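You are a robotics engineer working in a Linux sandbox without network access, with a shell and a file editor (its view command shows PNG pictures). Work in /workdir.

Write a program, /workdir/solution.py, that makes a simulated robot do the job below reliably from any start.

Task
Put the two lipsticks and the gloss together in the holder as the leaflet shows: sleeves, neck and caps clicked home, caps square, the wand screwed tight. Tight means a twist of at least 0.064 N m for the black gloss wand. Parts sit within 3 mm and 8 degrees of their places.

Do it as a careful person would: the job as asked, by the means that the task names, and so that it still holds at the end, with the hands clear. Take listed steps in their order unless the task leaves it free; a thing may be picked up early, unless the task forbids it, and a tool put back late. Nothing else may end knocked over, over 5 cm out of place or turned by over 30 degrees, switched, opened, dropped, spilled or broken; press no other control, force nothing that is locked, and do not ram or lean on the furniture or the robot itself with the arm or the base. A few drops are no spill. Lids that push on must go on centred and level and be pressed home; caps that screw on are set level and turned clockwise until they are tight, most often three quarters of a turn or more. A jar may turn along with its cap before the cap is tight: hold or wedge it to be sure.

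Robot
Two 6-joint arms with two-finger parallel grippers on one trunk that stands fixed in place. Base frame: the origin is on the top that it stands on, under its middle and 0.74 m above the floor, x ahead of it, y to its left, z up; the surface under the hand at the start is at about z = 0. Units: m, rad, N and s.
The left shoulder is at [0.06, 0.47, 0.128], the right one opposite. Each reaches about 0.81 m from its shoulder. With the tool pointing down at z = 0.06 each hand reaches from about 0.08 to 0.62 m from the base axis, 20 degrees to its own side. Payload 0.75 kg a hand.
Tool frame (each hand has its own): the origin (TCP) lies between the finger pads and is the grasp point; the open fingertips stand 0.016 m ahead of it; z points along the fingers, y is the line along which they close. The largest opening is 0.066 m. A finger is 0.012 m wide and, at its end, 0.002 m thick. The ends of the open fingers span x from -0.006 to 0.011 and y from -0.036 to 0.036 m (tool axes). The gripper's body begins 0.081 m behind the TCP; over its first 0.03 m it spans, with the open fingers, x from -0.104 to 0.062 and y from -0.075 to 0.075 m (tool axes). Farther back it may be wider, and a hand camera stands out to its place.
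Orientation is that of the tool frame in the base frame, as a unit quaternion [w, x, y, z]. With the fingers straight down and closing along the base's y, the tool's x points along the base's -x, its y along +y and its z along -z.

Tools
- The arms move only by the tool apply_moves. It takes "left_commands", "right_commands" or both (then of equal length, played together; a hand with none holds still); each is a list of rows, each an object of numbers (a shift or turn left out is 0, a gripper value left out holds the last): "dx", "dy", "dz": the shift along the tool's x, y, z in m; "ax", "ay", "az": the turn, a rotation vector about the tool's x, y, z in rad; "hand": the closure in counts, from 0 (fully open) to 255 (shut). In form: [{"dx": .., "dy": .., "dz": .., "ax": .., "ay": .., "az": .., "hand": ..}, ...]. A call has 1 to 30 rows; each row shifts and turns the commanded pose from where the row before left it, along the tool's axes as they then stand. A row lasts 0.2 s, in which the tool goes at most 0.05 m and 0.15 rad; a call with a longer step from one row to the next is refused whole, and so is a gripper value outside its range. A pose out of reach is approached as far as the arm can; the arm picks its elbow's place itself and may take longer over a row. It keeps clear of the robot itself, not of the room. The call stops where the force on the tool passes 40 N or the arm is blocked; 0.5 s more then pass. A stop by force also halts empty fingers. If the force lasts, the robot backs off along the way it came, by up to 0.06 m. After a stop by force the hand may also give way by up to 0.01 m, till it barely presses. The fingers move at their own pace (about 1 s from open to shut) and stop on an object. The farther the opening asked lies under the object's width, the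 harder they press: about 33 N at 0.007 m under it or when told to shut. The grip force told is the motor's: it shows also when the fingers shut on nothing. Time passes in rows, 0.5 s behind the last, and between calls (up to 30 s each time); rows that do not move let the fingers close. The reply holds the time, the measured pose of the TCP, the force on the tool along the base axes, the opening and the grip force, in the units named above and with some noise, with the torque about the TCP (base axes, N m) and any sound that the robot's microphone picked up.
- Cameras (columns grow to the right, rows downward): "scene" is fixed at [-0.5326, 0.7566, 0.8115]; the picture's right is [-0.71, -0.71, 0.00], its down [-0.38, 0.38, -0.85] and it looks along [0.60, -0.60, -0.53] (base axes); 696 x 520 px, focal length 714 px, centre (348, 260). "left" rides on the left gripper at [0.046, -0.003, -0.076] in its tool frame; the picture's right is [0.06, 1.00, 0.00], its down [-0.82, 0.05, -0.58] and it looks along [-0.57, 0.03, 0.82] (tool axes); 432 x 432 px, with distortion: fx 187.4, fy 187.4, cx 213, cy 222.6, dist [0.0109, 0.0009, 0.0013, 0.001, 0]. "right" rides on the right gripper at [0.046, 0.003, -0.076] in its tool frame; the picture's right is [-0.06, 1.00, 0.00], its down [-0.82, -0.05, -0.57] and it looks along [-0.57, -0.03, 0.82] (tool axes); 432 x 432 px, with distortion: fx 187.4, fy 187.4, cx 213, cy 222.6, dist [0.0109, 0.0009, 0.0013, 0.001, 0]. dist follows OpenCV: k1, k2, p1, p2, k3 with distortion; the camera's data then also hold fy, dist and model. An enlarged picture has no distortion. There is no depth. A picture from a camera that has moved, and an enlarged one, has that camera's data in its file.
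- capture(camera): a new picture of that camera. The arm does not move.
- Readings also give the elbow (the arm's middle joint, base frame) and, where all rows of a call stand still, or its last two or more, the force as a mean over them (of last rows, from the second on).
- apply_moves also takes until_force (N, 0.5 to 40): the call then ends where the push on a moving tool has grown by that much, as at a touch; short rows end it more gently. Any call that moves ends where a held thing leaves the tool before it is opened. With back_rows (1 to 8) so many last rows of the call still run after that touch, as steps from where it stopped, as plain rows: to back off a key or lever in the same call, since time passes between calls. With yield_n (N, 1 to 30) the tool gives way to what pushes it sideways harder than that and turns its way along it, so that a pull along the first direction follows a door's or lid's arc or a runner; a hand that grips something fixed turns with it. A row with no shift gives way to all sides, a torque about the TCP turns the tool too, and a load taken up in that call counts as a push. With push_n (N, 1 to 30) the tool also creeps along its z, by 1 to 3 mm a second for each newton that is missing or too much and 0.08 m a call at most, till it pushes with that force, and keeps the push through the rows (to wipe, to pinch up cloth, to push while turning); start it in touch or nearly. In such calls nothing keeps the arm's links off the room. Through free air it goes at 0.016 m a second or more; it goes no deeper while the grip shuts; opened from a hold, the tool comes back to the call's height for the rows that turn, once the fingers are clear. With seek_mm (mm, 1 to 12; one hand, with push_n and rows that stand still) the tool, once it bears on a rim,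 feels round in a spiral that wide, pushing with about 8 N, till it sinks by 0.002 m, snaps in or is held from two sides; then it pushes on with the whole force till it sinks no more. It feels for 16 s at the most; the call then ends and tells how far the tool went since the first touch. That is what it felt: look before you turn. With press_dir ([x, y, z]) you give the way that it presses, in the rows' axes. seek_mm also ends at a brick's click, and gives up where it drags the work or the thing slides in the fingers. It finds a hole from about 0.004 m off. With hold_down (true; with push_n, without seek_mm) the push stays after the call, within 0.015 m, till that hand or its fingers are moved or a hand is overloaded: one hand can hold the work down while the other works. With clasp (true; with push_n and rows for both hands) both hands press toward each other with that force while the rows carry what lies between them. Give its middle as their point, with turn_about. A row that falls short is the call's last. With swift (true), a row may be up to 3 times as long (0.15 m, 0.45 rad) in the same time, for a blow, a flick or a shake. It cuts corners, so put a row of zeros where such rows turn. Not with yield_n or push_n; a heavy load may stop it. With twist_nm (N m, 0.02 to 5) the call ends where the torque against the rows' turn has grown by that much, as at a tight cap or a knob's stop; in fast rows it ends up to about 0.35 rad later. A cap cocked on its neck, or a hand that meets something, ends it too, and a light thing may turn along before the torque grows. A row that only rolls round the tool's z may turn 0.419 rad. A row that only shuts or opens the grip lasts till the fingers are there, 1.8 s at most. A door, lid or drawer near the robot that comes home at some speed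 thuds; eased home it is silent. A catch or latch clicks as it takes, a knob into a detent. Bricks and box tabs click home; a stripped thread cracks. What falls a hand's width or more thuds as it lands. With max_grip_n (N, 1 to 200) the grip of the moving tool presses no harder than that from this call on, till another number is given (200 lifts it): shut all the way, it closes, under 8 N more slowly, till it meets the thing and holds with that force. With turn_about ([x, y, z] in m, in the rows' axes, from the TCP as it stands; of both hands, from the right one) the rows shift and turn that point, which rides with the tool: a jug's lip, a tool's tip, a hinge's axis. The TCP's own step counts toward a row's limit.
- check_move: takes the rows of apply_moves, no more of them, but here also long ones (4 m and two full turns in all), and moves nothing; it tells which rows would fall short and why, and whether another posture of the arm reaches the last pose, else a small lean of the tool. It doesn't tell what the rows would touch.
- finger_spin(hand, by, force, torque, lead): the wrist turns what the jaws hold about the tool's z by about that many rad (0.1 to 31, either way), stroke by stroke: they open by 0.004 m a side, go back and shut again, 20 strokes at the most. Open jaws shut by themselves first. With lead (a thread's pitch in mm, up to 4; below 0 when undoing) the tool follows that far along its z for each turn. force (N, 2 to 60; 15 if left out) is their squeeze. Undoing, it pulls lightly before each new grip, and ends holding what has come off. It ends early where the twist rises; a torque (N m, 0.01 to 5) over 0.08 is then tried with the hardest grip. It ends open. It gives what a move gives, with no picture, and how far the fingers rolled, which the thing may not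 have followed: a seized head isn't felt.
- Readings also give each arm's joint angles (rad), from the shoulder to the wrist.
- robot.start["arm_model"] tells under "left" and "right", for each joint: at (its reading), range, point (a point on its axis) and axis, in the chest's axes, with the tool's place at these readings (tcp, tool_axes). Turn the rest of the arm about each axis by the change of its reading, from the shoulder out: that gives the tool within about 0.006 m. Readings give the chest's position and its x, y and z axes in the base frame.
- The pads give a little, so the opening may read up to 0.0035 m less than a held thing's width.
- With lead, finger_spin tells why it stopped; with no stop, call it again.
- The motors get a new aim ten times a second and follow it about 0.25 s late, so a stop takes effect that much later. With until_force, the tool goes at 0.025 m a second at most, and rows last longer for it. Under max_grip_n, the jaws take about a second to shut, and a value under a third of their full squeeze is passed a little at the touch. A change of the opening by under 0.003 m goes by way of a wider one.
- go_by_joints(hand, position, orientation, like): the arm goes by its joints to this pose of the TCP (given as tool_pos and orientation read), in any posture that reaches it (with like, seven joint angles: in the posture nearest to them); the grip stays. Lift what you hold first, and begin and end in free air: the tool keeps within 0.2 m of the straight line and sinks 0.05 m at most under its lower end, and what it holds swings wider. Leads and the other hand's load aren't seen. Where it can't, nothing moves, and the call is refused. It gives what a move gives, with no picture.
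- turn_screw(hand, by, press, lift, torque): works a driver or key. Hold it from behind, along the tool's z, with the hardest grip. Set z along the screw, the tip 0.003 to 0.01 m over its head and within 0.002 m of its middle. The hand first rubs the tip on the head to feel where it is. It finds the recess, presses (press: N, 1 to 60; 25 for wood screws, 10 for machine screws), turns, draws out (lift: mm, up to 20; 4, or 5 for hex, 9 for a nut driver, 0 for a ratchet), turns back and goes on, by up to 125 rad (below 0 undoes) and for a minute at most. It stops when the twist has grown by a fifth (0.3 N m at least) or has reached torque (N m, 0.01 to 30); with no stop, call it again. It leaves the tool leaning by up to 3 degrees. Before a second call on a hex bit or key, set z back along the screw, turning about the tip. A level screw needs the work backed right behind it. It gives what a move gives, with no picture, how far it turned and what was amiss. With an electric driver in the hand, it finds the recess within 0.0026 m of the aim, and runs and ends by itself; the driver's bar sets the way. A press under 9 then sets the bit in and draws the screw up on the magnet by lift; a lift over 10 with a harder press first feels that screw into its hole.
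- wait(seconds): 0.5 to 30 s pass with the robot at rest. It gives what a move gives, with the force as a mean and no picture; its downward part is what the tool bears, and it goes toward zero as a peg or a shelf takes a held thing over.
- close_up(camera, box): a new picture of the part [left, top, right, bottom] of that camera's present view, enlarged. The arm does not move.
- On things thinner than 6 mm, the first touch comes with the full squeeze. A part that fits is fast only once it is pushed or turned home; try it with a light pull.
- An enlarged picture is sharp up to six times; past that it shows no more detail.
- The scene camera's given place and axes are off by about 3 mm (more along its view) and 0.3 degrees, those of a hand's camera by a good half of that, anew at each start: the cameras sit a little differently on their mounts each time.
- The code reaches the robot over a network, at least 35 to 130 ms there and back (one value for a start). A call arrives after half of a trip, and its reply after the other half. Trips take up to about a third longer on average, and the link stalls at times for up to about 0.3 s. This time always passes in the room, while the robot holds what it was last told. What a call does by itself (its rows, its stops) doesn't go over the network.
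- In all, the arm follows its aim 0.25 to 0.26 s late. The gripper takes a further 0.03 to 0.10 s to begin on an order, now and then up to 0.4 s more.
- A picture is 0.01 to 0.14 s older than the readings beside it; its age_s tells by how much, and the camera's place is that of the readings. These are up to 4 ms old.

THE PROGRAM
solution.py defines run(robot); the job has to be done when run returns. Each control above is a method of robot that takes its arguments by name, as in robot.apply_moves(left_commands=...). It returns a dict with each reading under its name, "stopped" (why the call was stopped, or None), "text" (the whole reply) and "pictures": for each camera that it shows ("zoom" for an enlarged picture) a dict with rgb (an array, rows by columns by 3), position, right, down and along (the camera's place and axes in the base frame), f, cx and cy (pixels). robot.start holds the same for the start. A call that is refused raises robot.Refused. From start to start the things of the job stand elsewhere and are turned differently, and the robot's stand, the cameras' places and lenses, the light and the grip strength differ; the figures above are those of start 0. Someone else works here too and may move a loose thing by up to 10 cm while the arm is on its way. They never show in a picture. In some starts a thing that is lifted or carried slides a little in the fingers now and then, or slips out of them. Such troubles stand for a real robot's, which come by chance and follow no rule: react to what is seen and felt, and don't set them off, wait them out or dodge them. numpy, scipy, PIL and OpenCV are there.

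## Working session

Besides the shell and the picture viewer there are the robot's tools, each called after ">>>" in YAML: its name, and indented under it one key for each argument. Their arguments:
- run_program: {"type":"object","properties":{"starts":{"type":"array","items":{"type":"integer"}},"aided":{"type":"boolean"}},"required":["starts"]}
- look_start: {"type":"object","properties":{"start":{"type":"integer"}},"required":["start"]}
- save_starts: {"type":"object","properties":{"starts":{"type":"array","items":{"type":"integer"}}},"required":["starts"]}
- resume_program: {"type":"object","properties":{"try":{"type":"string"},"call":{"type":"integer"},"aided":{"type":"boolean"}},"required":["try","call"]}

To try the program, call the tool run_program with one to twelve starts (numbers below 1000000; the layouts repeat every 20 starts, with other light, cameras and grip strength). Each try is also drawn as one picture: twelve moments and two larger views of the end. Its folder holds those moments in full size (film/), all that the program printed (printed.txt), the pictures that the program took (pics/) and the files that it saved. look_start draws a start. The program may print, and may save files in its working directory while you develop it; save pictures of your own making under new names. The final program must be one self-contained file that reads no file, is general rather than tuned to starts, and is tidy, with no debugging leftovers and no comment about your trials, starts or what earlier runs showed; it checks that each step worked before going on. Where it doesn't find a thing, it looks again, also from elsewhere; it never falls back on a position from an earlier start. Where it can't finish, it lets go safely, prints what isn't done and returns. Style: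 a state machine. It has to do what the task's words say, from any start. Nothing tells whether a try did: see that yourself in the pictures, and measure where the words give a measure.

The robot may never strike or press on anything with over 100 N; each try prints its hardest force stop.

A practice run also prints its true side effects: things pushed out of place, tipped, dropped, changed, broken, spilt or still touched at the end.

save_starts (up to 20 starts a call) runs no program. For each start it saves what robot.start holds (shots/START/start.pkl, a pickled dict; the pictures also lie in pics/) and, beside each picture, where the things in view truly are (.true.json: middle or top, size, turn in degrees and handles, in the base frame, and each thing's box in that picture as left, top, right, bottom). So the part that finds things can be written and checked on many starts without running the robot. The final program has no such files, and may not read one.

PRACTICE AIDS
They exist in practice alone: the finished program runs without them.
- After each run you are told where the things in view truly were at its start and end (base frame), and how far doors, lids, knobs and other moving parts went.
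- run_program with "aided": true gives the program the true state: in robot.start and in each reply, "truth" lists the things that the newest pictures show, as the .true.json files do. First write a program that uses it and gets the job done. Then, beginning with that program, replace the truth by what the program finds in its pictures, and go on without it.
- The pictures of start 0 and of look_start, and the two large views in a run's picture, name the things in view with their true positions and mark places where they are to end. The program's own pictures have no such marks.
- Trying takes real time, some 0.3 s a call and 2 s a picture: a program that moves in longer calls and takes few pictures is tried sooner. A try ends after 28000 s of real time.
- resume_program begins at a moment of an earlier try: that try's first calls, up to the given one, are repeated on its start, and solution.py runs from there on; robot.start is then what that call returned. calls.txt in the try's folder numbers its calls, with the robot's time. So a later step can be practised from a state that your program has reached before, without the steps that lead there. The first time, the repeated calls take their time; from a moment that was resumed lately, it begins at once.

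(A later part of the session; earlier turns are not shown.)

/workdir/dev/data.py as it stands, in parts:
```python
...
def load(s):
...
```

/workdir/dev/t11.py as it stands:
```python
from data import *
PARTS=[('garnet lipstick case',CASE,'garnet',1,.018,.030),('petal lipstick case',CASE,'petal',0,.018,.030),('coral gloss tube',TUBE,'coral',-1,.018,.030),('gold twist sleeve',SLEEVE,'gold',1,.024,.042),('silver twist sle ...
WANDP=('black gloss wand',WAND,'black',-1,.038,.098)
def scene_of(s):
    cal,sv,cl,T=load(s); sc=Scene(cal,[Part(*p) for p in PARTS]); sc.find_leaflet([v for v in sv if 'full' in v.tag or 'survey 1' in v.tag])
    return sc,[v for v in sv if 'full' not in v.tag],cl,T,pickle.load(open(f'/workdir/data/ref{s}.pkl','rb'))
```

```bash
cd /workdir && cat dev/xbase.py dev/ex10.py dev/ex11.py dev/ex12.py dev/t12.py
```

```text
import pickle, time
np.set_printoptions(precision=2, suppress=True, linewidth=200)
LOG = []
def setup(robot):
    cal = Calibration(); CAL.append(cal)
    arms = {h: Arm(robot, h, cal) for h in ("left", "right")}
    views = [View(robot.start["pictures"][c]) for c in ("left", "right", "scene")]
    for a, v in zip(arms.values(), views): v.hide_fingers(a.mount, a.opening, 3 * MM)
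    cal.place_board(find_board(views))
    for a, v in zip(arms.values(), views): a.place_view(v)
    return cal, arms
def go(arm, T, step=0.04):
    return arm.follow(arm.line(T, step))
def err(arm, T):
    M = arm.tool
    return np.r_[(carry(M, FINGER_TIP) - carry(T, FINGER_TIP)) / MM, turn_vector(M[:3, :3] @ T[:3, :3].T) / DEG]
TRUTH = {}
def note(reply):
    for t in reply.get("truth", []): TRUTH[t["name"]] = t
CAL = []
def find(name):
    t = dict([t for n, t in TRUTH.items() if all(w in n for w in name.split())][0])
    b = TRUTH["green work board"]
    M = CAL[0].board @ inverse(flat_pose(*b["centre"][:2], (b["yaw"] + 90) * DEG))
    t["centre"] = carry(M, t["centre"])
    return t
def brief(name):
    t = find(name); return f"{name}: {np.array(t['centre'])*1000} yaw {t['yaw']} tilt {t['tilt']} z {t['foot_top_z']}"
def shot(arm, box=(0, 0, 432, 432), tag="", cal=True):
    r = arm.robot.close_up(camera=arm.name, box=[int(b) for b in box]); note(r)
    v = View(r["pictures"]["zoom"])
    if cal: arm.place_view(v)
    LOG.append(dict(tag=tag, pic=r["pictures"]["zoom"], truth=r.get("truth"), arm=arm.name, pose=v.pose, tool=arm.tool, opening=arm.opening, holder=arm.calibration.holder, board=arm.calibration.board))
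    return v
def save(): pickle.dump(LOG, open("log.pkl", "wb"))
def warm(cal, arms, which=("right", "left")):
    B = cal.board[:3, 3]
    if "left" not in which: go(arms["left"], pose((0.27, 0.42, 0.22), tool_axes(0)))
    for h, s in (("right", -1), ("left", 1)):
        if h not in which: continue
        a = arms[h]
        for p, hd in (((-0.12, 0.08, 0.17), 0), ((-0.05, 0.17, 0.15), -60), ((-0.02, 0.2, 0.15), -110)):
            go(a, pose(B + np.multiply(p, (1, s, 1)), tool_axes(s * hd * DEG))); shot(a, tag="warm")
        go(a, pose((0.27, 0.42 * s, 0.22), tool_axes(0)))
def travel(arm, T, z=0.15):
    M = arm.tool
    path = []
    if M[2, 3] < z - 0.005: go(arm, shifted(M, (0, 0, z - M[2, 3])), 0.02)
    go(arm, shifted(T, (0, 0, max(0, z - T[2, 3]))))
    go(arm, T, 0.02)
def tip_pose(p, R): return pose(np.array(p) - R @ FINGER_TIP, R)
def say(arm, tag):
    r = arm.reply; n = arm.name
    extra = [l for l in r["text"].split("\n") if not l.startswith(("left", "right", "time_s", "chest", "stops so", "stopped"))]
    print(tag, "tip", carry(arm.tool, FINGER_TIP) / MM, "w %.1f g %.1f" % (arm.opening / MM, r[n + "_grip_force"]), "F", r[n + "_ft_force"], "t", r["time_s"], r["stopped"], extra)
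def grab(arm, name, heading, below, tilt=0, grip=200, back=0):
    t = find(name); c = np.array(t["centre"]); top = t["foot_top_z"][1]
    T = tip_pose((c[0], c[1], top - below * MM), tool_axes(heading * DEG, tilt * DEG))
    T = nudged(T, [back * MM, 0, 0, 0, 0, 0]); arm.set_opening(t["size"][0] + 0.014)
    above = shifted(T, (0, 0, below * MM + 0.008))
    travel(arm, above); arm.settle(above, 0.6 * MM, 4)
    go(arm, T, 0.01); arm.settle(T, 0.6 * MM, 4); say(arm, "at " + name)
    G = inverse(arm.tool) @ pose((c[0], c[1], t["foot_top_z"][0]), about_z(heading * DEG))
    G[1, 3] = 0
    arm.set_opening(0, max_grip_n=grip); say(arm, "shut")
    go(arm, shifted(arm.tool, (0, 0, 0.07)), 0.02); say(arm, "lifted")
    shot(arm, (113, 70, 313, 270), "held " + name, cal=False); print(brief(name), "expected foot", (arm.tool @ G)[:3, 3] / MM)
    return G
def pocket(cal, k): return carry(cal.holder, (0, k * POCKET_PITCH * MM, HOLDER_TOP))
def watch(arm, point, heading):
    R = tool_axes(heading * DEG, 25 * DEG)
    cam = pose((0, 0, 0), R) @ arm.camera_in_tool
    T = pose(point - 0.34 * (about_z(heading * DEG) @ unit(np.array([1, 0, -0.55]))) - cam[:3, 3], R)
    travel(arm, T)
def peek(arm, point, tag, half=36):
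    u = View.pixels(type("V", (), dict(centre=np.array([213, 222.6]), focal=187.4)), carry(inverse(arm.tool @ arm.camera_in_tool), point))
    u = np.clip(u, half, 432 - half)
    return shot(arm, (u[0] - half, u[1] - half, u[0] + half, u[1] + half), tag, cal=False)
def down_dir(arm): return [float(v) for v in -arm.tool[2, :3]]
def put(arm, G, name, k, rim, heading, depth, presses=(), off=(0, 0), release=True, limit=8):
    cal = arm.calibration
    def target(z):
        P = pocket(cal, k); P[2] = z; P[:2] += np.array(off) * MM
        return pose(P, about_z(heading * DEG + cal.x[5])) @ inverse(G)
    def foot(): return (arm.tool @ G)[:3, 3]
    travel(arm, target((rim + 18) * MM)); shot(arm, (113, 70, 313, 270), "over " + name)
    go(arm, target((rim + 6) * MM), 0.01); print("PUT", name, off)
    for step in range(30):
        z = foot()[2]
        if z < (rim - depth + 0.7) * MM: break
        T = target(max(z - (2 if z > (rim - 3) * MM else 4) * MM, (rim - depth - 1) * MM))
        arm.follow([arm.joints(T)]); F = arm.reply[arm.name + "_ft_force"]
        print("   ", (foot() - (T @ G)[:3, 3])[:2] / MM, "z %.1f" % (foot()[2] / MM), F, arm.reply.get("heard", ""))
        if F[2] > limit: break
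    for f in presses:
        arm.press(foot(), f); print("  press", f, (foot() - (T @ G)[:3, 3])[:2] / MM, "z %.1f" % (foot()[2] / MM), arm.reply[arm.name + "_ft_force"], "SNAP" if "heard" in arm.reply["text"] else "")
    shot(arm, (113, 70, 313, 270), "in " + name, cal=False); print(brief(name))
    if release: let_go(arm, name)
def let_go(arm, name):
    arm.rest(); arm.set_opening(find(name)["size"][0] + 0.012, max_grip_n=200)
    go(arm, shifted(arm.tool, (0, 0, 0.04)), 0.015); shot(arm, (113, 70, 313, 270), "after " + name); print("END", brief(name))
def park(arm): travel(arm, pose((0.27, 0.42 * np.sign(arm.linkage.shoulder[1]), 0.22), tool_axes(0)), 0.17)
def thaw(robot, blob):
    import base64
    d = pickle.loads(base64.b64decode(blob))
    cal = Calibration(); CAL.append(cal); cal.x, cal.covariance = d["x"], d["P"]; TRUTH.update(d["truth"])
    arms = {}
    r = robot.wait(seconds=0.5)
    for h in ("left", "right"):
        a = arms[h] = Arm.__new__(Arm); a.robot, a.name, a.calibration = robot, h, cal
        a.linkage = Linkage(d[h][0]); a.mount = d[h][1]; a.read(r); a.aim = d[h][2] if d[h][2] is not None else a.q
    return cal, arms, d["extra"]
def feasible(arm, T):
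    q = arm.joints(T)
    ok = (q > JOINT_LOW).all() and (q < JOINT_HIGH).all() and distance(arm.tool_at(q), T) < 0.002
    body = carry(T, [[x, y, z] for x in (-0.104, 0.062) for y in (-0.075, 0.075) for z in (-0.08, -0.13)] + [[0, 0, 0.016]])
    foot = CAL[0].board[0, 3] + 0.13
    return ok and (body[:, 0] < foot + 0.5 * body[:, 2] - 0.005).all() and body[:, 2].min() > 0.118 and np.hypot(*body[:, :2].T).min() > 0.06
def jgo(arm, T):
    q0, q1 = arm.q, arm.joints(T); A = arm.tool
    h0 = q0[5]
    n = int(max(np.abs(q1 - q0).max() / 0.1, distance(A, T) / 0.035)) + 2
    path = []
    for s in (1 - np.cos(np.linspace(0, np.pi, n + 1)[1:])) / 2:
        M = arm.tool_at(q0 + s * (q1 - q0))
        path.append(arm.joints(pose(A[:3, 3] + s * (T[:3, 3] - A[:3, 3]) + UP * 0.03 * np.sin(np.pi * s), M[:3, :3])))
    arm.follow(path)
def zoom_at(arm, point, half, tag):
    u = View.pixels(type("V", (), dict(centre=np.array([213, 222.6]), focal=187.4)), carry(inverse(arm.tool @ arm.camera_in_tool), point))
    u = np.clip(u, half, 432 - half)
    return shot(arm, (u[0] - half, u[1] - half, u[0] + half, u[1] + half), tag, cal=False)
def run(robot):
    note(robot.start)
    cal, arms = setup(robot); L, R = arms["left"], arms["right"]
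    jgo(L, pose((0.27, 0.45, 0.22), tool_axes(0)))
    for arm, s in ((R, -1), (L, 1)):
        for k, (x, y, hd) in enumerate(((-0.14, 0.17, 0), (0.0, 0.17, 0), (-0.05, 0.18, -90), (-0.05, 0.37, -90), (-0.30, 0.19, 0))):
            Rm = tool_axes(s * hd * DEG, 10 * DEG)
            T = pose(carry(cal.board, (x, s * y, 0.30)) - Rm @ arm.mount[:3, 3], Rm)
            if not feasible(arm, T): print("infeasible", arm.name, k, arm.joints(T))
            jgo(arm, T)
            if k in (0, 2): shot(arm, tag=f"survey {k} full")
            shot(arm, (0, 0, 228, 228), f"survey {k} a", cal=False); shot(arm, (204, 0, 432, 228), f"survey {k} b", cal=False)
        jgo(arm, pose((0.27, 0.45 * s, 0.22), tool_axes(0)))
    r = robot.capture(camera="scene"); note(r); LOG.append(dict(tag="scene", pic=r["pictures"]["scene"], truth=r["truth"]))
    names = [n for n in TRUTH if any(w in n for w in ("case", "bullet", "tube", "sleeve", "cap", "neck", "wand"))]
    for arm, s in ((R, -1), (L, 1)):
        for n in sorted(names, key=lambda n: -s * find(n)["centre"][1]):
            c = find(n)["centre"]
            if c[1] * s <= 0: continue
            out = np.arctan2(*(c - arm.linkage.shoulder)[1::-1]); done = []
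            options = [(out + dh * DEG, t * DEG, 0.122, 0) for t in (0, 10, 20, 30) for dh in (0, 40 * s, -40 * s)]
            sets = [options]
            for side in ((1, -1) if find(n)["tilt"] > 5 else (s,) if "silver" in n else ()):
                sets.append([(out + dh * side * DEG, t * DEG, 0.13, b) for dh in (90, 70, 50, 30) for t, b in ((25, 0.09), (15, 0.06), (35, 0.12))])
            for options in sets:
                for hd, t, z, b in options:
                    T = tip_pose(np.r_[c[:2], z] - b * about_z(hd)[:, 0] - 0.03 * np.sin(t) * about_z(hd)[:, 0], tool_axes(hd, t))
                    if feasible(arm, T):
                        jgo(arm, T); zoom_at(arm, c, 60, "close " + n); break
        jgo(arm, pose((0.27, 0.45 * s, 0.22), tool_axes(0)))
    for l in LOG: l["pic"] = dict(l["pic"], rgb=cv2.imencode(".png", l["pic"]["rgb"])[1])
    start = {k: v for k, v in robot.start.items()}
    pickle.dump(dict(log=LOG, start=start, truth=TRUTH, x=cal.x), open("data.pkl", "wb"))
def ok(arm, T):
    q = arm.joints(T)
    return (q > JOINT_LOW + 0.05).all() and (q < JOINT_HIGH - 0.05).all() and distance(arm.tool_at(q), T) < 0.002
def jgo(arm, T):
    q0, q1 = arm.q, arm.joints(T); A = arm.tool
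    n = int(max(np.abs(q1 - q0).max() / 0.1, distance(A, T) / 0.035)) + 2
    path = []
    for s in (1 - np.cos(np.linspace(0, np.pi, n + 1)[1:])) / 2:
        M = arm.tool_at(q0 + s * (q1 - q0))
        path.append(arm.joints(pose(A[:3, 3] + s * (T[:3, 3] - A[:3, 3]) + UP * 0.03 * np.sin(np.pi * s), M[:3, :3])))
    arm.follow(path)
def run(robot):
    note(robot.start)
    cal, arms = setup(robot); L, R = arms["left"], arms["right"]
    jgo(R, pose((0.27, -0.45, 0.22), tool_axes(0)))
    for x, y, hd in ((-0.14, 0.17, 0), (0.0, 0.17, 0), (-0.05, 0.18, -90), (-0.05, 0.37, -90)):
        Rm = tool_axes(hd * DEG, 10 * DEG); jgo(L, pose(carry(cal.board, (x, y, 0.30)) - Rm @ L.mount[:3, 3], Rm)); shot(L)
    L.set_opening(0.02)
    for tilt in (0, -30, -40, -50, -60, -70, 40, 50, 60, 70, 80):
        hd = -75 if tilt > 0 else -20
        p = (0.42, 0.36) if tilt > 0 else (0.30, 0.42)
        Rm = tool_axes(hd * DEG, tilt * DEG)
        guess = -min((Rm @ np.array(c) * MM)[2] for c in ((8.5, 0, 16), (-1.3, 0, 16), (62, 0, -76), (-104, 0, -81)))
        T = pose((*p, guess + 0.008), Rm)
        if not ok(L, T): print(tilt, "infeasible", L.joints(T)); continue
        jgo(L, shifted(T, (0, 0, 0.09))); go(L, T, 0.02); L.settle(T, MM, 2)
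        if tilt in (0, 50, 60, -40): shot(L, tag="low")
        base = None
        for k in range(25):
            z = L.tool[2, 3]; L.follow([L.joints(pose((*p, z - 0.003), Rm))]); F = L.reply["left_ft_force"][2]
            if F > 11 or L.reply["stopped"]: break
        M = L.tool
        print(tilt, "up", M[2, :3].round(4).tolist(), "z %.1f guess %.1f" % (M[2, 3] / MM, guess / MM), "F", F, k, "q", L.q)
        if tilt in (60, -50):
            r = robot.close_up(camera="scene", box=[0, 150, 260, 410]); cv2.imwrite(f"s{tilt}.png", r["pictures"]["zoom"]["rgb"][..., ::-1])
        L.rest(); go(L, shifted(M, (0, 0, 0.1)), 0.02)
    save()
def run(robot):
    cal, arms, G = thaw(robot, BLOB); R = arms["right"]; R.aim = R.q.copy(); L = arms["left"]
    def state(tag):
        r = R.reply
        print(tag, "q6 %.0f" % (R.q[5] / DEG), "F", r["right_ft_force"], "z %.1f" % (R.tool[2, 3] / MM), [l for l in r["text"].split("\n") if not l.startswith(("left", "right", "time", "chest", "stop"))] or "", (r["stopped"] or "")[:60])
    def truth():
        shot(R, (113, 70, 313, 270), "spin", cal=False); t = find("gloss wand"); print(" wand", t["yaw"], "diff", (t["yaw"] - find("wiper neck")["yaw"]) % 360, t["foot_top_z"], find("wiper neck")["foot_top_z"], find("coral tube")["foot_top_z"])
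    truth()
    for k in range(5): R.press(R.tool[:3, 3], 5); state("press")
    truth(); R.rest()
    go(R, shifted(R.tool, (0, 0, 0.006))); state("up"); truth()
    for k in range(5): R.press(R.tool[:3, 3], 5); state("press")
    truth(); R.rest()
    go(R, shifted(R.tool, (0, 0, 0.006))); state("up"); truth()
from t11 import *
for s in map(int,sys.argv[1:]):
    sc,sv,cl,T,ref=scene_of(s); B=sc.calibration.board[:3,3]; t0=time.time()
    loose=list(sc.parts); sc.parts.append(Part(*WANDP,pose=sc.calibration.board@pose((0.08,-0.215,0.016))))
    S=Search(sc,sv,B+(-0.32,-0.42,0),B+(0.24,0.42,0)); S.map_clutter(); S.locate(loose)
    for p in loose:
        R=ref[p.name]; c=carry(R,p.solid.middle)
        if p.pose is None: print(s,p.name,'MISS <<<'); continue
        d=np.linalg.norm(carry(p.pose,p.solid.length/2*UP)-T[p.name]['centre'])/MM; a=angle_between(p.pose[:3,2],R[:3,2])/DEG
        false=max([f[0] for f in S.found if f[1] is p and np.linalg.norm(carry(f[2],p.solid.middle)-c)>0.02 and sc.vacant(p,f[2])]+[0])
        print(s,f"{p.name:24s} tilt {T[p.name]['tilt']:3d} score {p.score:.2f} false {false:.2f} d {d:.1f} ang {a:3.0f} margin {p.margin:.0f}",'<<<' if d>2 or 8<a<170 else '', '?' if p.rival is not None else '')
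    print('time',time.time()-t0)
    pickle.dump(dict(leaflet=sc.leaflet,poses={p.name:p.pose for p in sc.parts},clutter=sc.clutter),open(f'/workdir/data/found{s}.pkl','wb'))
```

View /workdir/start0/pics/000_scene.png

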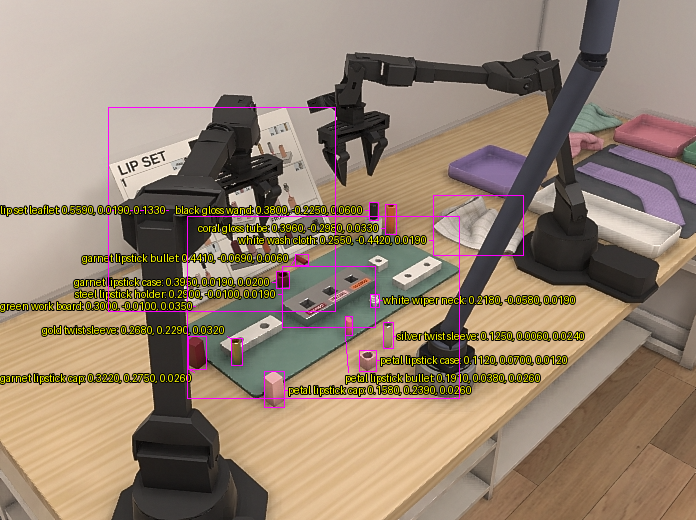

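```bash
cd /workdir && ls runs | tr '\n' ' ' && ls runs/017_start9 | head && tail -n 45 dev/base17.py | cut -c1-260 | head -60; python3 -c "
import pickle
D=pickle.load(open('data/200.pkl','rb'))
for k,t in D['truth'].items(): print(t)
print(D['start'].keys())
print(D['start']['text'][:1500])
" | cut -c1-330
```

```text
002_start0 003_start0 003_start15 004_start1 004_start6 005_start2 005_start28 005_start9 006_start9 007_start9 008_start9 009_start9 010_start9 011_start9 012_start9 013_start9 014_start9 015_start9 016_start9 017_start9 018_start100 018_start115 019_start200 019_start201 019_start203 019_start204 019_start205 019_start206 019_start207 019_start212 019_start214 019_start215 020_start202 020_start208 020_start209 020_start210 020_start211 020_start213 020_start216 020_start217 020_start218 020_start219 021_start201 022_start9 023_start9 calls.txt
film
film.png
log.pkl
pics
printed.txt
solution.py
def pocket(cal, k): return carry(cal.holder, (0, k * POCKET_PITCH * MM, HOLDER_TOP))
def watch(arm, point, heading):
    R = tool_axes(heading * DEG, 25 * DEG)
    cam = pose((0, 0, 0), R) @ arm.camera_in_tool
    T = pose(point - 0.34 * (about_z(heading * DEG) @ unit(np.array([1, 0, -0.55]))) - cam[:3, 3], R)
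    travel(arm, T)
def peek(arm, point, tag, half=36):
    u = View.pixels(type("V", (), dict(centre=np.array([213, 222.6]), focal=187.4)), carry(inverse(arm.tool @ arm.camera_in_tool), point))
    u = np.clip(u, half, 432 - half)
    return shot(arm, (u[0] - half, u[1] - half, u[0] + half, u[1] + half), tag, cal=False)
def down_dir(arm): return [float(v) for v in -arm.tool[2, :3]]
def put(arm, G, name, k, rim, heading, depth, presses=(), off=(0, 0), release=True, limit=8):
    cal = arm.calibration
    def target(z):
        P = pocket(cal, k); P[2] = z; P[:2] += np.array(off) * MM
        return pose(P, about_z(heading * DEG + cal.x[5])) @ inverse(G)
    def foot(): return (arm.tool @ G)[:3, 3]
    travel(arm, target((rim + 18) * MM)); shot(arm, (113, 70, 313, 270), "over " + name)
    go(arm, target((rim + 6) * MM), 0.01); print("PUT", name, off)
    for step in range(30):
        z = foot()[2]
        if z < (rim - depth + 0.7) * MM: break
        T = target(max(z - (2 if z > (rim - 3) * MM else 4) * MM, (rim - depth - 1) * MM))
        arm.follow([arm.joints(T)]); F = arm.reply[arm.name + "_ft_force"]
        print("   ", (foot() - (T @ G)[:3, 3])[:2] / MM, "z %.1f" % (foot()[2] / MM), F, arm.reply.get("heard", ""))
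        if F[2] > limit: break
    for f in presses:
        arm.press(foot(), f); print("  press", f, (foot() - (T @ G)[:3, 3])[:2] / MM, "z %.1f" % (foot()[2] / MM), arm.reply[arm.name + "_ft_force"], "SNAP" if "heard" in arm.reply["text"] else "")
    shot(arm, (113, 70, 313, 270), "in " + name, cal=False); print(brief(name))
    if release: let_go(arm, name)
def let_go(arm, name):
    arm.rest(); arm.set_opening(find(name)["size"][0] + 0.012, max_grip_n=200)
    go(arm, shifted(arm.tool, (0, 0, 0.04)), 0.015); shot(arm, (113, 70, 313, 270), "after " + name); print("END", brief(name))
def park(arm): travel(arm, pose((0.27, 0.42 * np.sign(arm.linkage.shoulder[1]), 0.22), tool_axes(0)), 0.17)
def thaw(robot, blob):
    import base64
    d = pickle.loads(base64.b64decode(blob))
    cal = Calibration(); CAL.append(cal); cal.x, cal.covariance = d["x"], d["P"]; TRUTH.update(d["truth"])
    arms = {}
    r = robot.wait(seconds=0.5)
    for h in ("left", "right"):
        a = arms[h] = Arm.__new__(Arm); a.robot, a.name, a.calibration = robot, h, cal
        a.linkage = Linkage(d[h][0]); a.mount = d[h][1]; a.read(r); a.aim = d[h][2] if d[h][2] is not None else a.q
    return cal, arms, d["extra"]
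BLOB=b'gASVYDsAAAAAAAB9lCiMAXiUjBZudW1weS5fY29yZS5tdWx0aWFycmF5lIwMX3JlY29uc3RydWN0lJOUjAVudW1weZSMB25kYXJyYXmUk5RLAIWUQwFilIeUUpQoSwFLJoWUaAWMBWR0eXBllJOUjAJmOJSJiIeUUpQoSwOMATyUTk5OSv////9K/////0sAdJRiiUIwAQAAYnxKFCsM0z9XDMYE14eIvyCVZv+tZFU/e6jVAhlr0j+FIxl5Q
{'name': 'garnet lipstick case', 'centre': [0.395, 0.019, 0.02], 'size': [0.022, 0.022, 0.024], 'yaw': -33.0, 'tilt': 0, 'foot_top_z': [0.008, 0.032]}
{'name': 'garnet lipstick bullet', 'centre': [0.441, -0.069, 0.006], 'size': [0.012, 0.012, 0.036], 'yaw': 90.0, 'tilt': 90, 'foot_top_z': [-0.003, 0.014]}
{'name': 'petal lipstick case', 'centre': [0.112, 0.07, 0.012], 'size': [0.022, 0.022, 0.024], 'yaw': 87.0, 'tilt': 0, 'foot_top_z': [0.0, 0.024]}
{'name': 'petal lipstick bullet', 'centre': [0.191, 0.038, 0.026], 'size': [0.012, 0.012, 0.036], 'yaw': -68.0, 'tilt': 0, 'foot_top_z': [0.008, 0.044]}
{'name': 'coral gloss tube', 'centre': [0.396, -0.298, 0.033], 'size': [0.019, 0.019, 0.066], 'yaw': -126.0, 'tilt': 0, 'foot_top_z': [0.0, 0.066]}
{'name': 'gold twist sleeve', 'centre': [0.268, 0.229, 0.032], 'size': [0.016, 0.016, 0.048], 'yaw': 100.0, 'tilt': 0, 'foot_top_z': [0.008, 0.056]}
{'name': 'garnet lipstick cap', 'centre': [0.322, 0.275, 0.026], 'size': [0.022, 0.022, 0.051], 'yaw': 13.0, 'tilt': 0, 'foot_top_z': [0.0, 0.051]}
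{'name': 'silver twist sleeve', 'centre': [0.125, 0.006, 0.024], 'size': [0.016, 0.016, 0.048], 'yaw': 162.0, 'tilt': 0, 'foot_top_z': [0.0, 0.048]}
{'name': 'petal lipstick cap', 'centre': [0.158, 0.239, 0.026], 'size': [0.022, 0.022, 0.051], 'yaw': 1.0, 'tilt': 0, 'foot_top_z': [0.0, 0.051]}
{'name': 'white wiper neck', 'centre': [0.218, -0.058, 0.019], 'size': [0.018, 0.018, 0.022], 'yaw': -131.0, 'tilt': 0, 'foot_top_z': [0.008, 0.03]}
{'name': 'black gloss wand', 'centre': [0.38, -0.225, 0.06], 'size': [0.019, 0.019, 0.088], 'yaw': 90.0, 'tilt': 0, 'foot_top_z': [0.016, 0.104]}
{'name': 'steel lipstick holder', 'centre': [0.29, -0.01, 0.019], 'size': [0.184, 0.07, 0.022], 'yaw': -90.0, 'tilt': 0, 'foot_top_z': [0.008, 0.03]}
{'name': 'green work board', 'centre': [0.3, -0.01, 0.035], 'size': [0.54, 0.24, 0.07], 'yaw': -90.0, 'tilt': 0, 'foot_top_z': [0.0, 0.07]}
{'name': 'lip set leaflet', 'centre': [0.559, 0.019, 0.133], 'size': [0.42, 0.193, 0.265], 'yaw': -90.0, 'tilt': 0, 'foot_top_z': [0.0, 0.265]}
{'name': 'white wash cloth', 'centre': [0.255, -0.442, 0.019], 'corners': [[0.156, -0.466, 0.021], [0.321, -0.505, 0.003], [0.328, -0.367, 0.013], [0.144, -0.398, 0.016]], 'top_z': 0.082}
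{'name': 'lilac tray', 'centre': [0.39, -0.705, 0.018], 'size': [0.19, 0.19, 0.035], 'yaw': -90.0, 'tilt': 0, 'foot_top_z': [0.0, 0.035]}
dict_keys(['stopped', 'text', 'time_s', 'left_tool_pos', 'left_orientation', 'left_ft_force', 'left_ft_torque', 'left_width', 'left_grip_force', 'left_joint angles', 'left_elbow', 'right_tool_pos', 'right_orientation', 'right_ft_force', 'right_ft_torque', 'right_width', 'right_grip_force', 'right_joint angles', 'right_elbow', 'c
time_s: 0.0
left_tool_pos: [0.3109, 0.1704, 0.2857]
left_orientation: [-0.004, -0.001, 1.0, 0.004]
left_ft_force: [-0.2, -0.6, 0.0]
left_ft_torque: [0.06, -0.01, -0.05]
left_width: 0.0662
left_grip_force: 0.0
left_joint angles: [0.873, 0.14, 0.0, 1.199, 0.002, 1.813, 0.874]
left_elbow: [0.1253, 0.3912, 0.4177]
right_tool_pos: [0.3406, -0.0985, 0.255]
right_orientation: [-0.004, -0.001, 1.0, -0.004]
right_ft_force: [-0.1, 0.6, 0.2]
right_ft_torque: [-0.02, 0.0, -0.01]
right_width: 0.0658
right_grip_force: 0.2
right_joint angles: [0.923, 0.426, 0.0, 0.88, 0.0, 1.847, 0.922]
right_elbow: [0.169, -0.3272, 0.3787]
chest position: [0.0, 0.0001, 0.128]
chest axes: [[1.0, 0.0004, 0.0], [-0.0004, 1.0, 0.0], [0.0, 0.0, 1.0]]
```

```bash
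cd /workdir && cat dev/ex9.py dev/ex8.py dev/ex7.py dev/ex6.py | cut -c1-260; tail -n 60 runs/017_start9/printed.txt | cut -c1-260
```

```text
def run(robot):
    cal, arms, G = thaw(robot, BLOB); R = arms["right"]; R.aim = R.q.copy(); L = arms["left"]
    def state(tag):
        r = R.reply
        print(tag, "q6 %.1f" % (R.q[5] / DEG), "Tz", r["right_ft_torque"][2], "Fz", r["right_ft_force"][2], "z %.1f" % (R.tool[2, 3] / MM), "w %.1f" % (R.opening / MM), [l for l in r["text"].split("\n") if not l.startswith(("left", "right", "time", "chest", "s
    def roll(a):
        R.send(R.rows_to(R.aim + [0, 0, 0, 0, 0, a * DEG]))
    def truth():
        shot(R, (113, 70, 313, 270), "spin", cal=False); t = find("gloss wand"); print("   wand", t["yaw"], "diff", (t["yaw"] - find("wiper neck")["yaw"]) % 360, "tube", find("coral tube")["yaw"])
    def regrip():
        R.set_opening(0.028); roll(-120 - R.aim[5] / DEG); R.set_opening(0, max_grip_n=200)
    regrip()
    r = robot.finger_spin(hand="right", by=2.5, force=20, torque=0.08, lead=2); R.read(r); R.aim = R.q.copy(); state("finger_spin"); truth()
    for step, tw in ((0.1, 0.03), (0.1, 0.064), (0.2, 0.064), (0.4, 0.064), (0.4, 0.1), (0.4, 0.15)):
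        regrip()
        n = int(2.0 / step)
        R.aim[5] += n * step
        R.send([{"az": step}] * n, twist_nm=tw); state("step %.2f twist %.3f" % (step, tw)); truth()
    R.set_opening(0.028); go(R, shifted(R.tool, (0, 0, 0.05)), 0.02); park(R)
    P = pocket(cal, -1) + (0, 0, 0.06)
    R0 = tool_axes(-60 * DEG, 50 * DEG); cam = pose((0, 0, 0), R0) @ L.camera_in_tool
    travel(L, pose(P - 0.17 * (about_z(-60 * DEG) @ np.array([1, 0, -0.1])) - cam[:3, 3], R0), 0.13)
    peek(L, P, "side", 36); peek(L, P, "side", 80)
    save()
def run(robot):
    note(robot.start)
    cal, arms = setup(robot); L, R = arms["left"], arms["right"]
    warm(cal, arms, ["right"])
    G = grab(R, "coral tube", -22, 14); put(R, G, "coral tube", -1, 30, 0, 12, off=(1.5, 0))
    G = grab(R, "wiper neck", 50, 7, tilt=20); put(R, G, "wiper neck", -1, 84, 60, 8, presses=(3, 3, 3))
    G = grab(R, "gloss wand", 0, 18, back=3.6)
    put(R, G, "gloss wand", -1, 98, 0, 66, release=False)
    print(R.reply.keys())
    pickle.dump((cal.x, cal.covariance, R.aim, G), open("state.pkl", "wb"))
    for k in range(5):
        r = robot.finger_spin(hand="right", by=1.5, force=15, torque=0.08, lead=2); R.read(r)
        say(R, "spin"); print(r["right_ft_torque"], r["right_joint angles"])
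        shot(R, (113, 70, 313, 270), "spin", cal=False); print(brief("gloss wand"), brief("wiper neck"), brief("coral tube"))
    save()
def run(robot):
    note(robot.start)
    cal, arms = setup(robot); L, R = arms["left"], arms["right"]
    warm(cal, arms)
    G = grab(L, "garnet case", -36, 8); put(L, G, "garnet case", 1, 30, 0, 12, push=0)
    G = grab(L, "gold sleeve", 0, 10); put(L, G, "gold sleeve", 1, 42, -40, 18, push=8, seek=0); park(L)
    G = grab(R, "petal bullet", 50, 14, tilt=15); put(R, G, "petal bullet", 1, 72, 66, 20, push=0); park(R)
    G = grab(L, "garnet cap", -46, 14); put(L, G, "garnet cap", 1, 72, 0, 30, push=12); park(L)
    G = grab(R, "coral tube", -22, 14); put(R, G, "coral tube", -1, 30, 0, 14, push=0)
    G = grab(R, "wiper neck", 50, 7, tilt=20); put(R, G, "wiper neck", -1, find("coral tube")["foot_top_z"][1] / MM, 60, 10, push=12)
    G = grab(R, "gloss wand", 0, 14)
    save()
def run(robot):
    note(robot.start)
    cal, arms = setup(robot); L, R = arms["left"], arms["right"]
    warm(cal, arms)
    print("holder", cal.x[3:6] * 1000)
    G = grab(L, "garnet case", -36, 8)
    P = pocket(cal, 1)
    watch(R, P + (0, 0, 0.02), 90)
    T = pose(P + (0, 0, 0.004), about_z(0)) @ inverse(G)
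    travel(L, shifted(T, (0, 0, 0.02))); shot(L, (113, 130, 313, 330), "over")
    P = pocket(cal, 1); T = pose(P + (0, 0, 0.004), about_z(0)) @ inverse(G)
    go(L, T, 0.01); L.settle(T, 0.5 * MM); print(err(L, T)); peek(R, P, "above"); print(brief("garnet case"))
    for k in range(9):
        T = shifted(T, (0, 0, -0.003))
        L.follow([L.joints(T)], free=False); print(err(L, T), L.reply["left_ft_force"], (L.tool @ G)[:3, 3] / MM)
        if err(L, T)[2] > 4: break
    say(L, "down"); peek(R, P, "down"); print(brief("garnet case"))
    L.rest(); L.set_opening(0.036); say(L, "open"); peek(R, P, "open"); print(brief("garnet case"))
    go(L, shifted(L.tool, (0, 0, 0.08)), 0.02); peek(R, P, "left"); print(brief("garnet case"))
    G = grab(L, "gold sleeve", 0, 10)
    t = find("garnet case"); P = pocket(cal, 1); P[2] = t["foot_top_z"][1]
    T = pose(P + (0, 0, 0.004), about_z(0)) @ inverse(G)
    travel(L, shifted(T, (0, 0, 0.02))); shot(L, (113, 130, 313, 330), "over")
    P[:2] = pocket(cal, 1)[:2]; T = pose(P + (0, 0, 0.004), about_z(0)) @ inverse(G)
    go(L, T, 0.01); L.settle(T, 0.5 * MM); print(err(L, T)); peek(R, P, "above"); print(brief("gold sleeve"))
    for k in range(12):
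        T = shifted(T, (0, 0, -0.003))
        L.follow([L.joints(T)], free=False); print(err(L, T), L.reply["left_ft_force"], (L.tool @ G)[:3, 3] / MM, "sound" in L.reply["text"])
        if err(L, T)[2] > 4: break
    say(L, "down"); peek(R, P, "down"); print(brief("gold sleeve"))
    L.send([STILL] * 5, push_n=15, seek_mm=3); say(L, "seek"); peek(R, P, "seek"); print(brief("gold sleeve"))
    L.set_opening(0.03); say(L, "open"); peek(R, P, "open"); print(brief("gold sleeve"))
    save()
finger_spin q6 -31.0 Tz 0.07 Fz 2.1 z 121.1 w 28.8 ['fingers rolled: 1.134', 'strokes: 2'] the twist at the wrist rose to the torque asked for    wand 87.0 diff 256.0 tube -180.0
step 0.10 twist 0.030 q6 -112.2 Tz -0.02 Fz 0.0 z 121.3 w 17.5  stopped in row 3 (right hand): the torque grew by the amount asked; the commanded pose is now the measured one    wand 80.0 diff 254.0 tube -180.0
step 0.10 twist 0.064 q6 -77.7 Tz -0.01 Fz 0.7 z 121.6 w 17.4  stopped in row 10 (right hand): the torque grew by the amount asked; the commanded pose is now the measured one    wand 37.0 diff 249.0 tube -178.0
step 0.20 twist 0.064 q6 -76.2 Tz -0.09 Fz -0.2 z 121.8 w 17.3  stopped in row 6 (right hand): the torque grew by the amount asked; the commanded pose is now the measured one    wand -2.0 diff 245.0 tube -178.0
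step 0.40 twist 0.064 q6 -105.3 Tz -0.06 Fz 0.1 z 122.1 w 17.2 ['heard: pop'] stopped in row 3 (right hand): the torque grew by the amount asked; the commanded pose is now the measured one    wand 0.0 diff 253.0 tube -178.0
step 0.40 twist 0.100 q6 -8.1 Tz 0.07 Fz 2.9 z 122.3 w 17.6      wand -114.0 diff 253.0 tube 179.0
step 0.40 twist 0.150 q6 -8.3 Tz 0.03 Fz -0.1 z 121.8 w 17.6      wand 132.0 diff 253.0 tube 179.0
```

```bash
cd /workdir && cat runs/022_start9/printed.txt | cut -c1-400 | tail -30; tail -n 22 runs/022_start9/solution.py | cut -c1-300; head -c 1500 runs/017_start9/calls.txt; grep -n "finger_spin" runs/*/calls.txt | head -20 | cut -c1-250
```

```text
finger_spin 0.08 q6 24 Tz -0.03 Fz 1.2 z 123.3 ['fingers rolled: 1.728', 'strokes: 3'] the twist at the wrist rose to the torque asked for  wand 51.0 diff 242.0 [0.034, 0.122]
finger_spin 0.08 q6 -49 Tz 0.01 Fz 1.3 z 123.7 ['fingers rolled: 0.436', 'strokes: 2'] the twist at the wrist rose to the torque asked for  wand 27.0 diff 241.0 [0.034, 0.122]
finger_spin 0.10 q6 108 Tz 0.07 Fz 0.0 z 124.0 ['fingers rolled: 2.531', 'strokes: 7'] the arm has no room for the strokes  wand -109.0 diff 242.0 [0.034, 0.123]
finger_spin 0.15 q6 71 Tz 0.01 Fz -3.0 z 121.2 ['fingers rolled: 3.002', 'strokes: 2']   wand 98.0 diff 241.0 [0.034, 0.122]
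step 0.05 twist 0.064 push 0 q6 -15 Tz 0.03 Fz -0.3 z 123.4 ['heard: pop']   wand 13.0 diff 242.0 [0.035, 0.124]
step 0.10 twist 0.080 push 0 q6 14 Tz 0.03 Fz 0.8 z 119.1    wand -100.0 diff 241.0 [0.035, 0.123]
step 0.10 twist 0.064 push 4 q6 14 Tz 0.07 Fz 2.8 z 117.9    wand 148.0 diff 241.0 [0.034, 0.122]
step 0.20 twist 0.100 push 4 q6 14 Tz 0.1 Fz 8.3 z 120.5    wand 34.0 diff 241.0 [0.034, 0.122]
step 0.20 twist 0.080 push 4 q6 14 Tz 0.07 Fz 9.9 z 121.5    wand -80.0 diff 241.0 [0.034, 0.122]
step 0.30 twist 0.100 push 4 q6 3 Tz 0.1 Fz 8.4 z 120.2    wand 177.0 diff 241.0 [0.034, 0.122]
step 0.40 twist 0.120 push 4 q6 14 Tz 0.02 Fz 1.1 z 119.5    wand 64.0 diff 242.0 [0.034, 0.122]
step 0.40 twist 0.100 push 4 q6 14 Tz 0.09 Fz 10.8 z 121.0    wand -50.0 diff 241.0 [0.034, 0.122]
step 0.40 twist 0.300 push 4 q6 14 Tz 0.06 Fz 3.5 z 120.2    wand -164.0 diff 241.0 [0.034, 0.122]
 wand -164.0 diff 241.0 [0.034, 0.122]
def run(robot):
    cal, arms, G = thaw(robot, BLOB); R = arms["right"]; R.aim = R.q.copy(); L = arms["left"]
    def state(tag):
        r = R.reply
        print(tag, "q6 %.0f" % (R.q[5] / DEG), "Tz", r["right_ft_torque"][2], "Fz", r["right_ft_force"][2], "z %.1f" % (R.tool[2, 3] / MM), [l for l in r["text"].split("\n") if not l.startswith(("left", "right", "time", "chest", "stop"))] or "", (r["stopped"] or "")[:60], end=" ")
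    def roll(a):
        R.send(R.rows_to(R.aim + [0, 0, 0, 0, 0, a * DEG]))
    def truth():
        shot(R, (113, 70, 313, 270), "spin", cal=False); t = find("gloss wand"); print(" wand", t["yaw"], "diff", (t["yaw"] - find("wiper neck")["yaw"]) % 360, t["foot_top_z"])
    home = R.q.copy(); home[5] = -100 * DEG
    def regrip():
        R.set_opening(0.028); R.follow([home]); R.settle(R.tool_at(home), 0.4 * MM, 3); R.set_opening(0, max_grip_n=200)
    for tq in (0.08, 0.08, 0.1, 0.15):
        regrip()
        r = robot.finger_spin(hand="right", by=3, force=20, torque=tq, lead=2); R.read(r); R.aim = R.q.copy(); state("finger_spin %.2f" % tq); truth()
    for step, tw, push in ((0.05, 0.064, 0), (0.1, 0.08, 0), (0.1, 0.064, 4), (0.2, 0.1, 4), (0.2, 0.08, 4), (0.3, 0.1, 4), (0.4, 0.12, 4), (0.4, 0.1, 4), (0.4, 0.3, 4)):
        regrip()
        if push: R.press(R.tool[:3, 3], push + 3)
        n = min(30, int(2.0 / step))
        R.aim[5] += n * step
        R.send([{"az": step}] * n, twist_nm=tw); state("step %.2f twist %.3f push %d" % (step, tw, push)); truth()
    R.set_opening(0.028); truth()
1 6.1 s apply_moves
2 8.3 s apply_moves
3 8.4 s close_up
4 12.0 s apply_moves
5 12.1 s close_up
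6 15.1 s apply_moves
7 15.2 s close_up
8 20.8 s apply_moves
9 22.0 s apply_moves
10 24.1 s apply_moves
11 25.5 s apply_moves
12 26.4 s apply_moves
13 27.2 s apply_moves
14 28.0 s apply_moves
15 29.4 s apply_moves
16 30.3 s apply_moves
17 31.1 s apply_moves
18 31.9 s apply_moves
19 33.1 s apply_moves
20 35.0 s apply_moves
21 35.1 s close_up
22 36.0 s apply_moves
23 38.4 s apply_moves
24 39.6 s apply_moves
25 39.7 s close_up
26 41.1 s apply_moves
27 41.9 s apply_moves
28 42.8 s apply_moves
29 43.7 s apply_moves
30 44.5 s apply_moves
31 45.3 s apply_moves
32 46.2 s apply_moves
33 47.0 s apply_moves
34 47.8 s apply_moves
35 47.9 s close_up
36 48.8 s apply_moves
37 49.8 s apply_moves
38 51.5 s apply_moves
39 51.6 s close_up
40 52.6 s apply_moves
41 53.7 s apply_moves
42 56.7 s apply_moves
43 59.1 s apply_moves
44 60.0 s apply_moves
45 60.8 s apply_moves
46 61.6 s apply_moves
47 62.4 s apply_moves
48 63.7 s apply_moves
49 64.5 s apply_moves
50 65.3 s apply_moves
51 66.2 s apply_moves
52 67.0 s apply_moves
53 68.2 s apply_moves
54 70.0 s apply_moves
55 70.2 s close_up
56 71.8 s apply_moves
57 73.6 s apply_moves
58 74.7 s apply_moves
59 74.8 s close_up
60 76.2 s apply_moves
61 77.0 s apply_moves
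62 77.8 s apply_moves
63 78.6 s apply_moves
64 79.5 s apply_moves
65 80.3 s apply_moves
66 81.1 s apply_moves
67 82.0 s apply_moves
68 82.8 s apply_moves
69 83.8 s apply_moves
70 84.6 s apply_movesruns/011_start9/calls.txt:117:117 136.6 s finger_spin
runs/011_start9/calls.txt:119:119 157.5 s finger_spin
runs/011_start9/calls.txt:121:121 184.7 s finger_spin
runs/011_start9/calls.txt:123:123 221.9 s finger_spin
runs/011_start9/calls.txt:125:125 257.8 s finger_spin
runs/017_start9/calls.txt:168:168 220.9 s finger_spin
runs/022_start9/calls.txt:171:171 223.8 s finger_spin
runs/022_start9/calls.txt:179:179 244.9 s finger_spin
runs/022_start9/calls.txt:187:187 299.0 s finger_spin
runs/022_start9/calls.txt:195:195 320.4 s finger_spin
runs/023_start9/calls.txt:171:171 223.8 s finger_spin
runs/023_start9/calls.txt:179:179 246.1 s finger_spin
runs/023_start9/calls.txt:187:187 288.1 s finger_spin
runs/023_start9/calls.txt:195:195 325.4 s finger_spin
```

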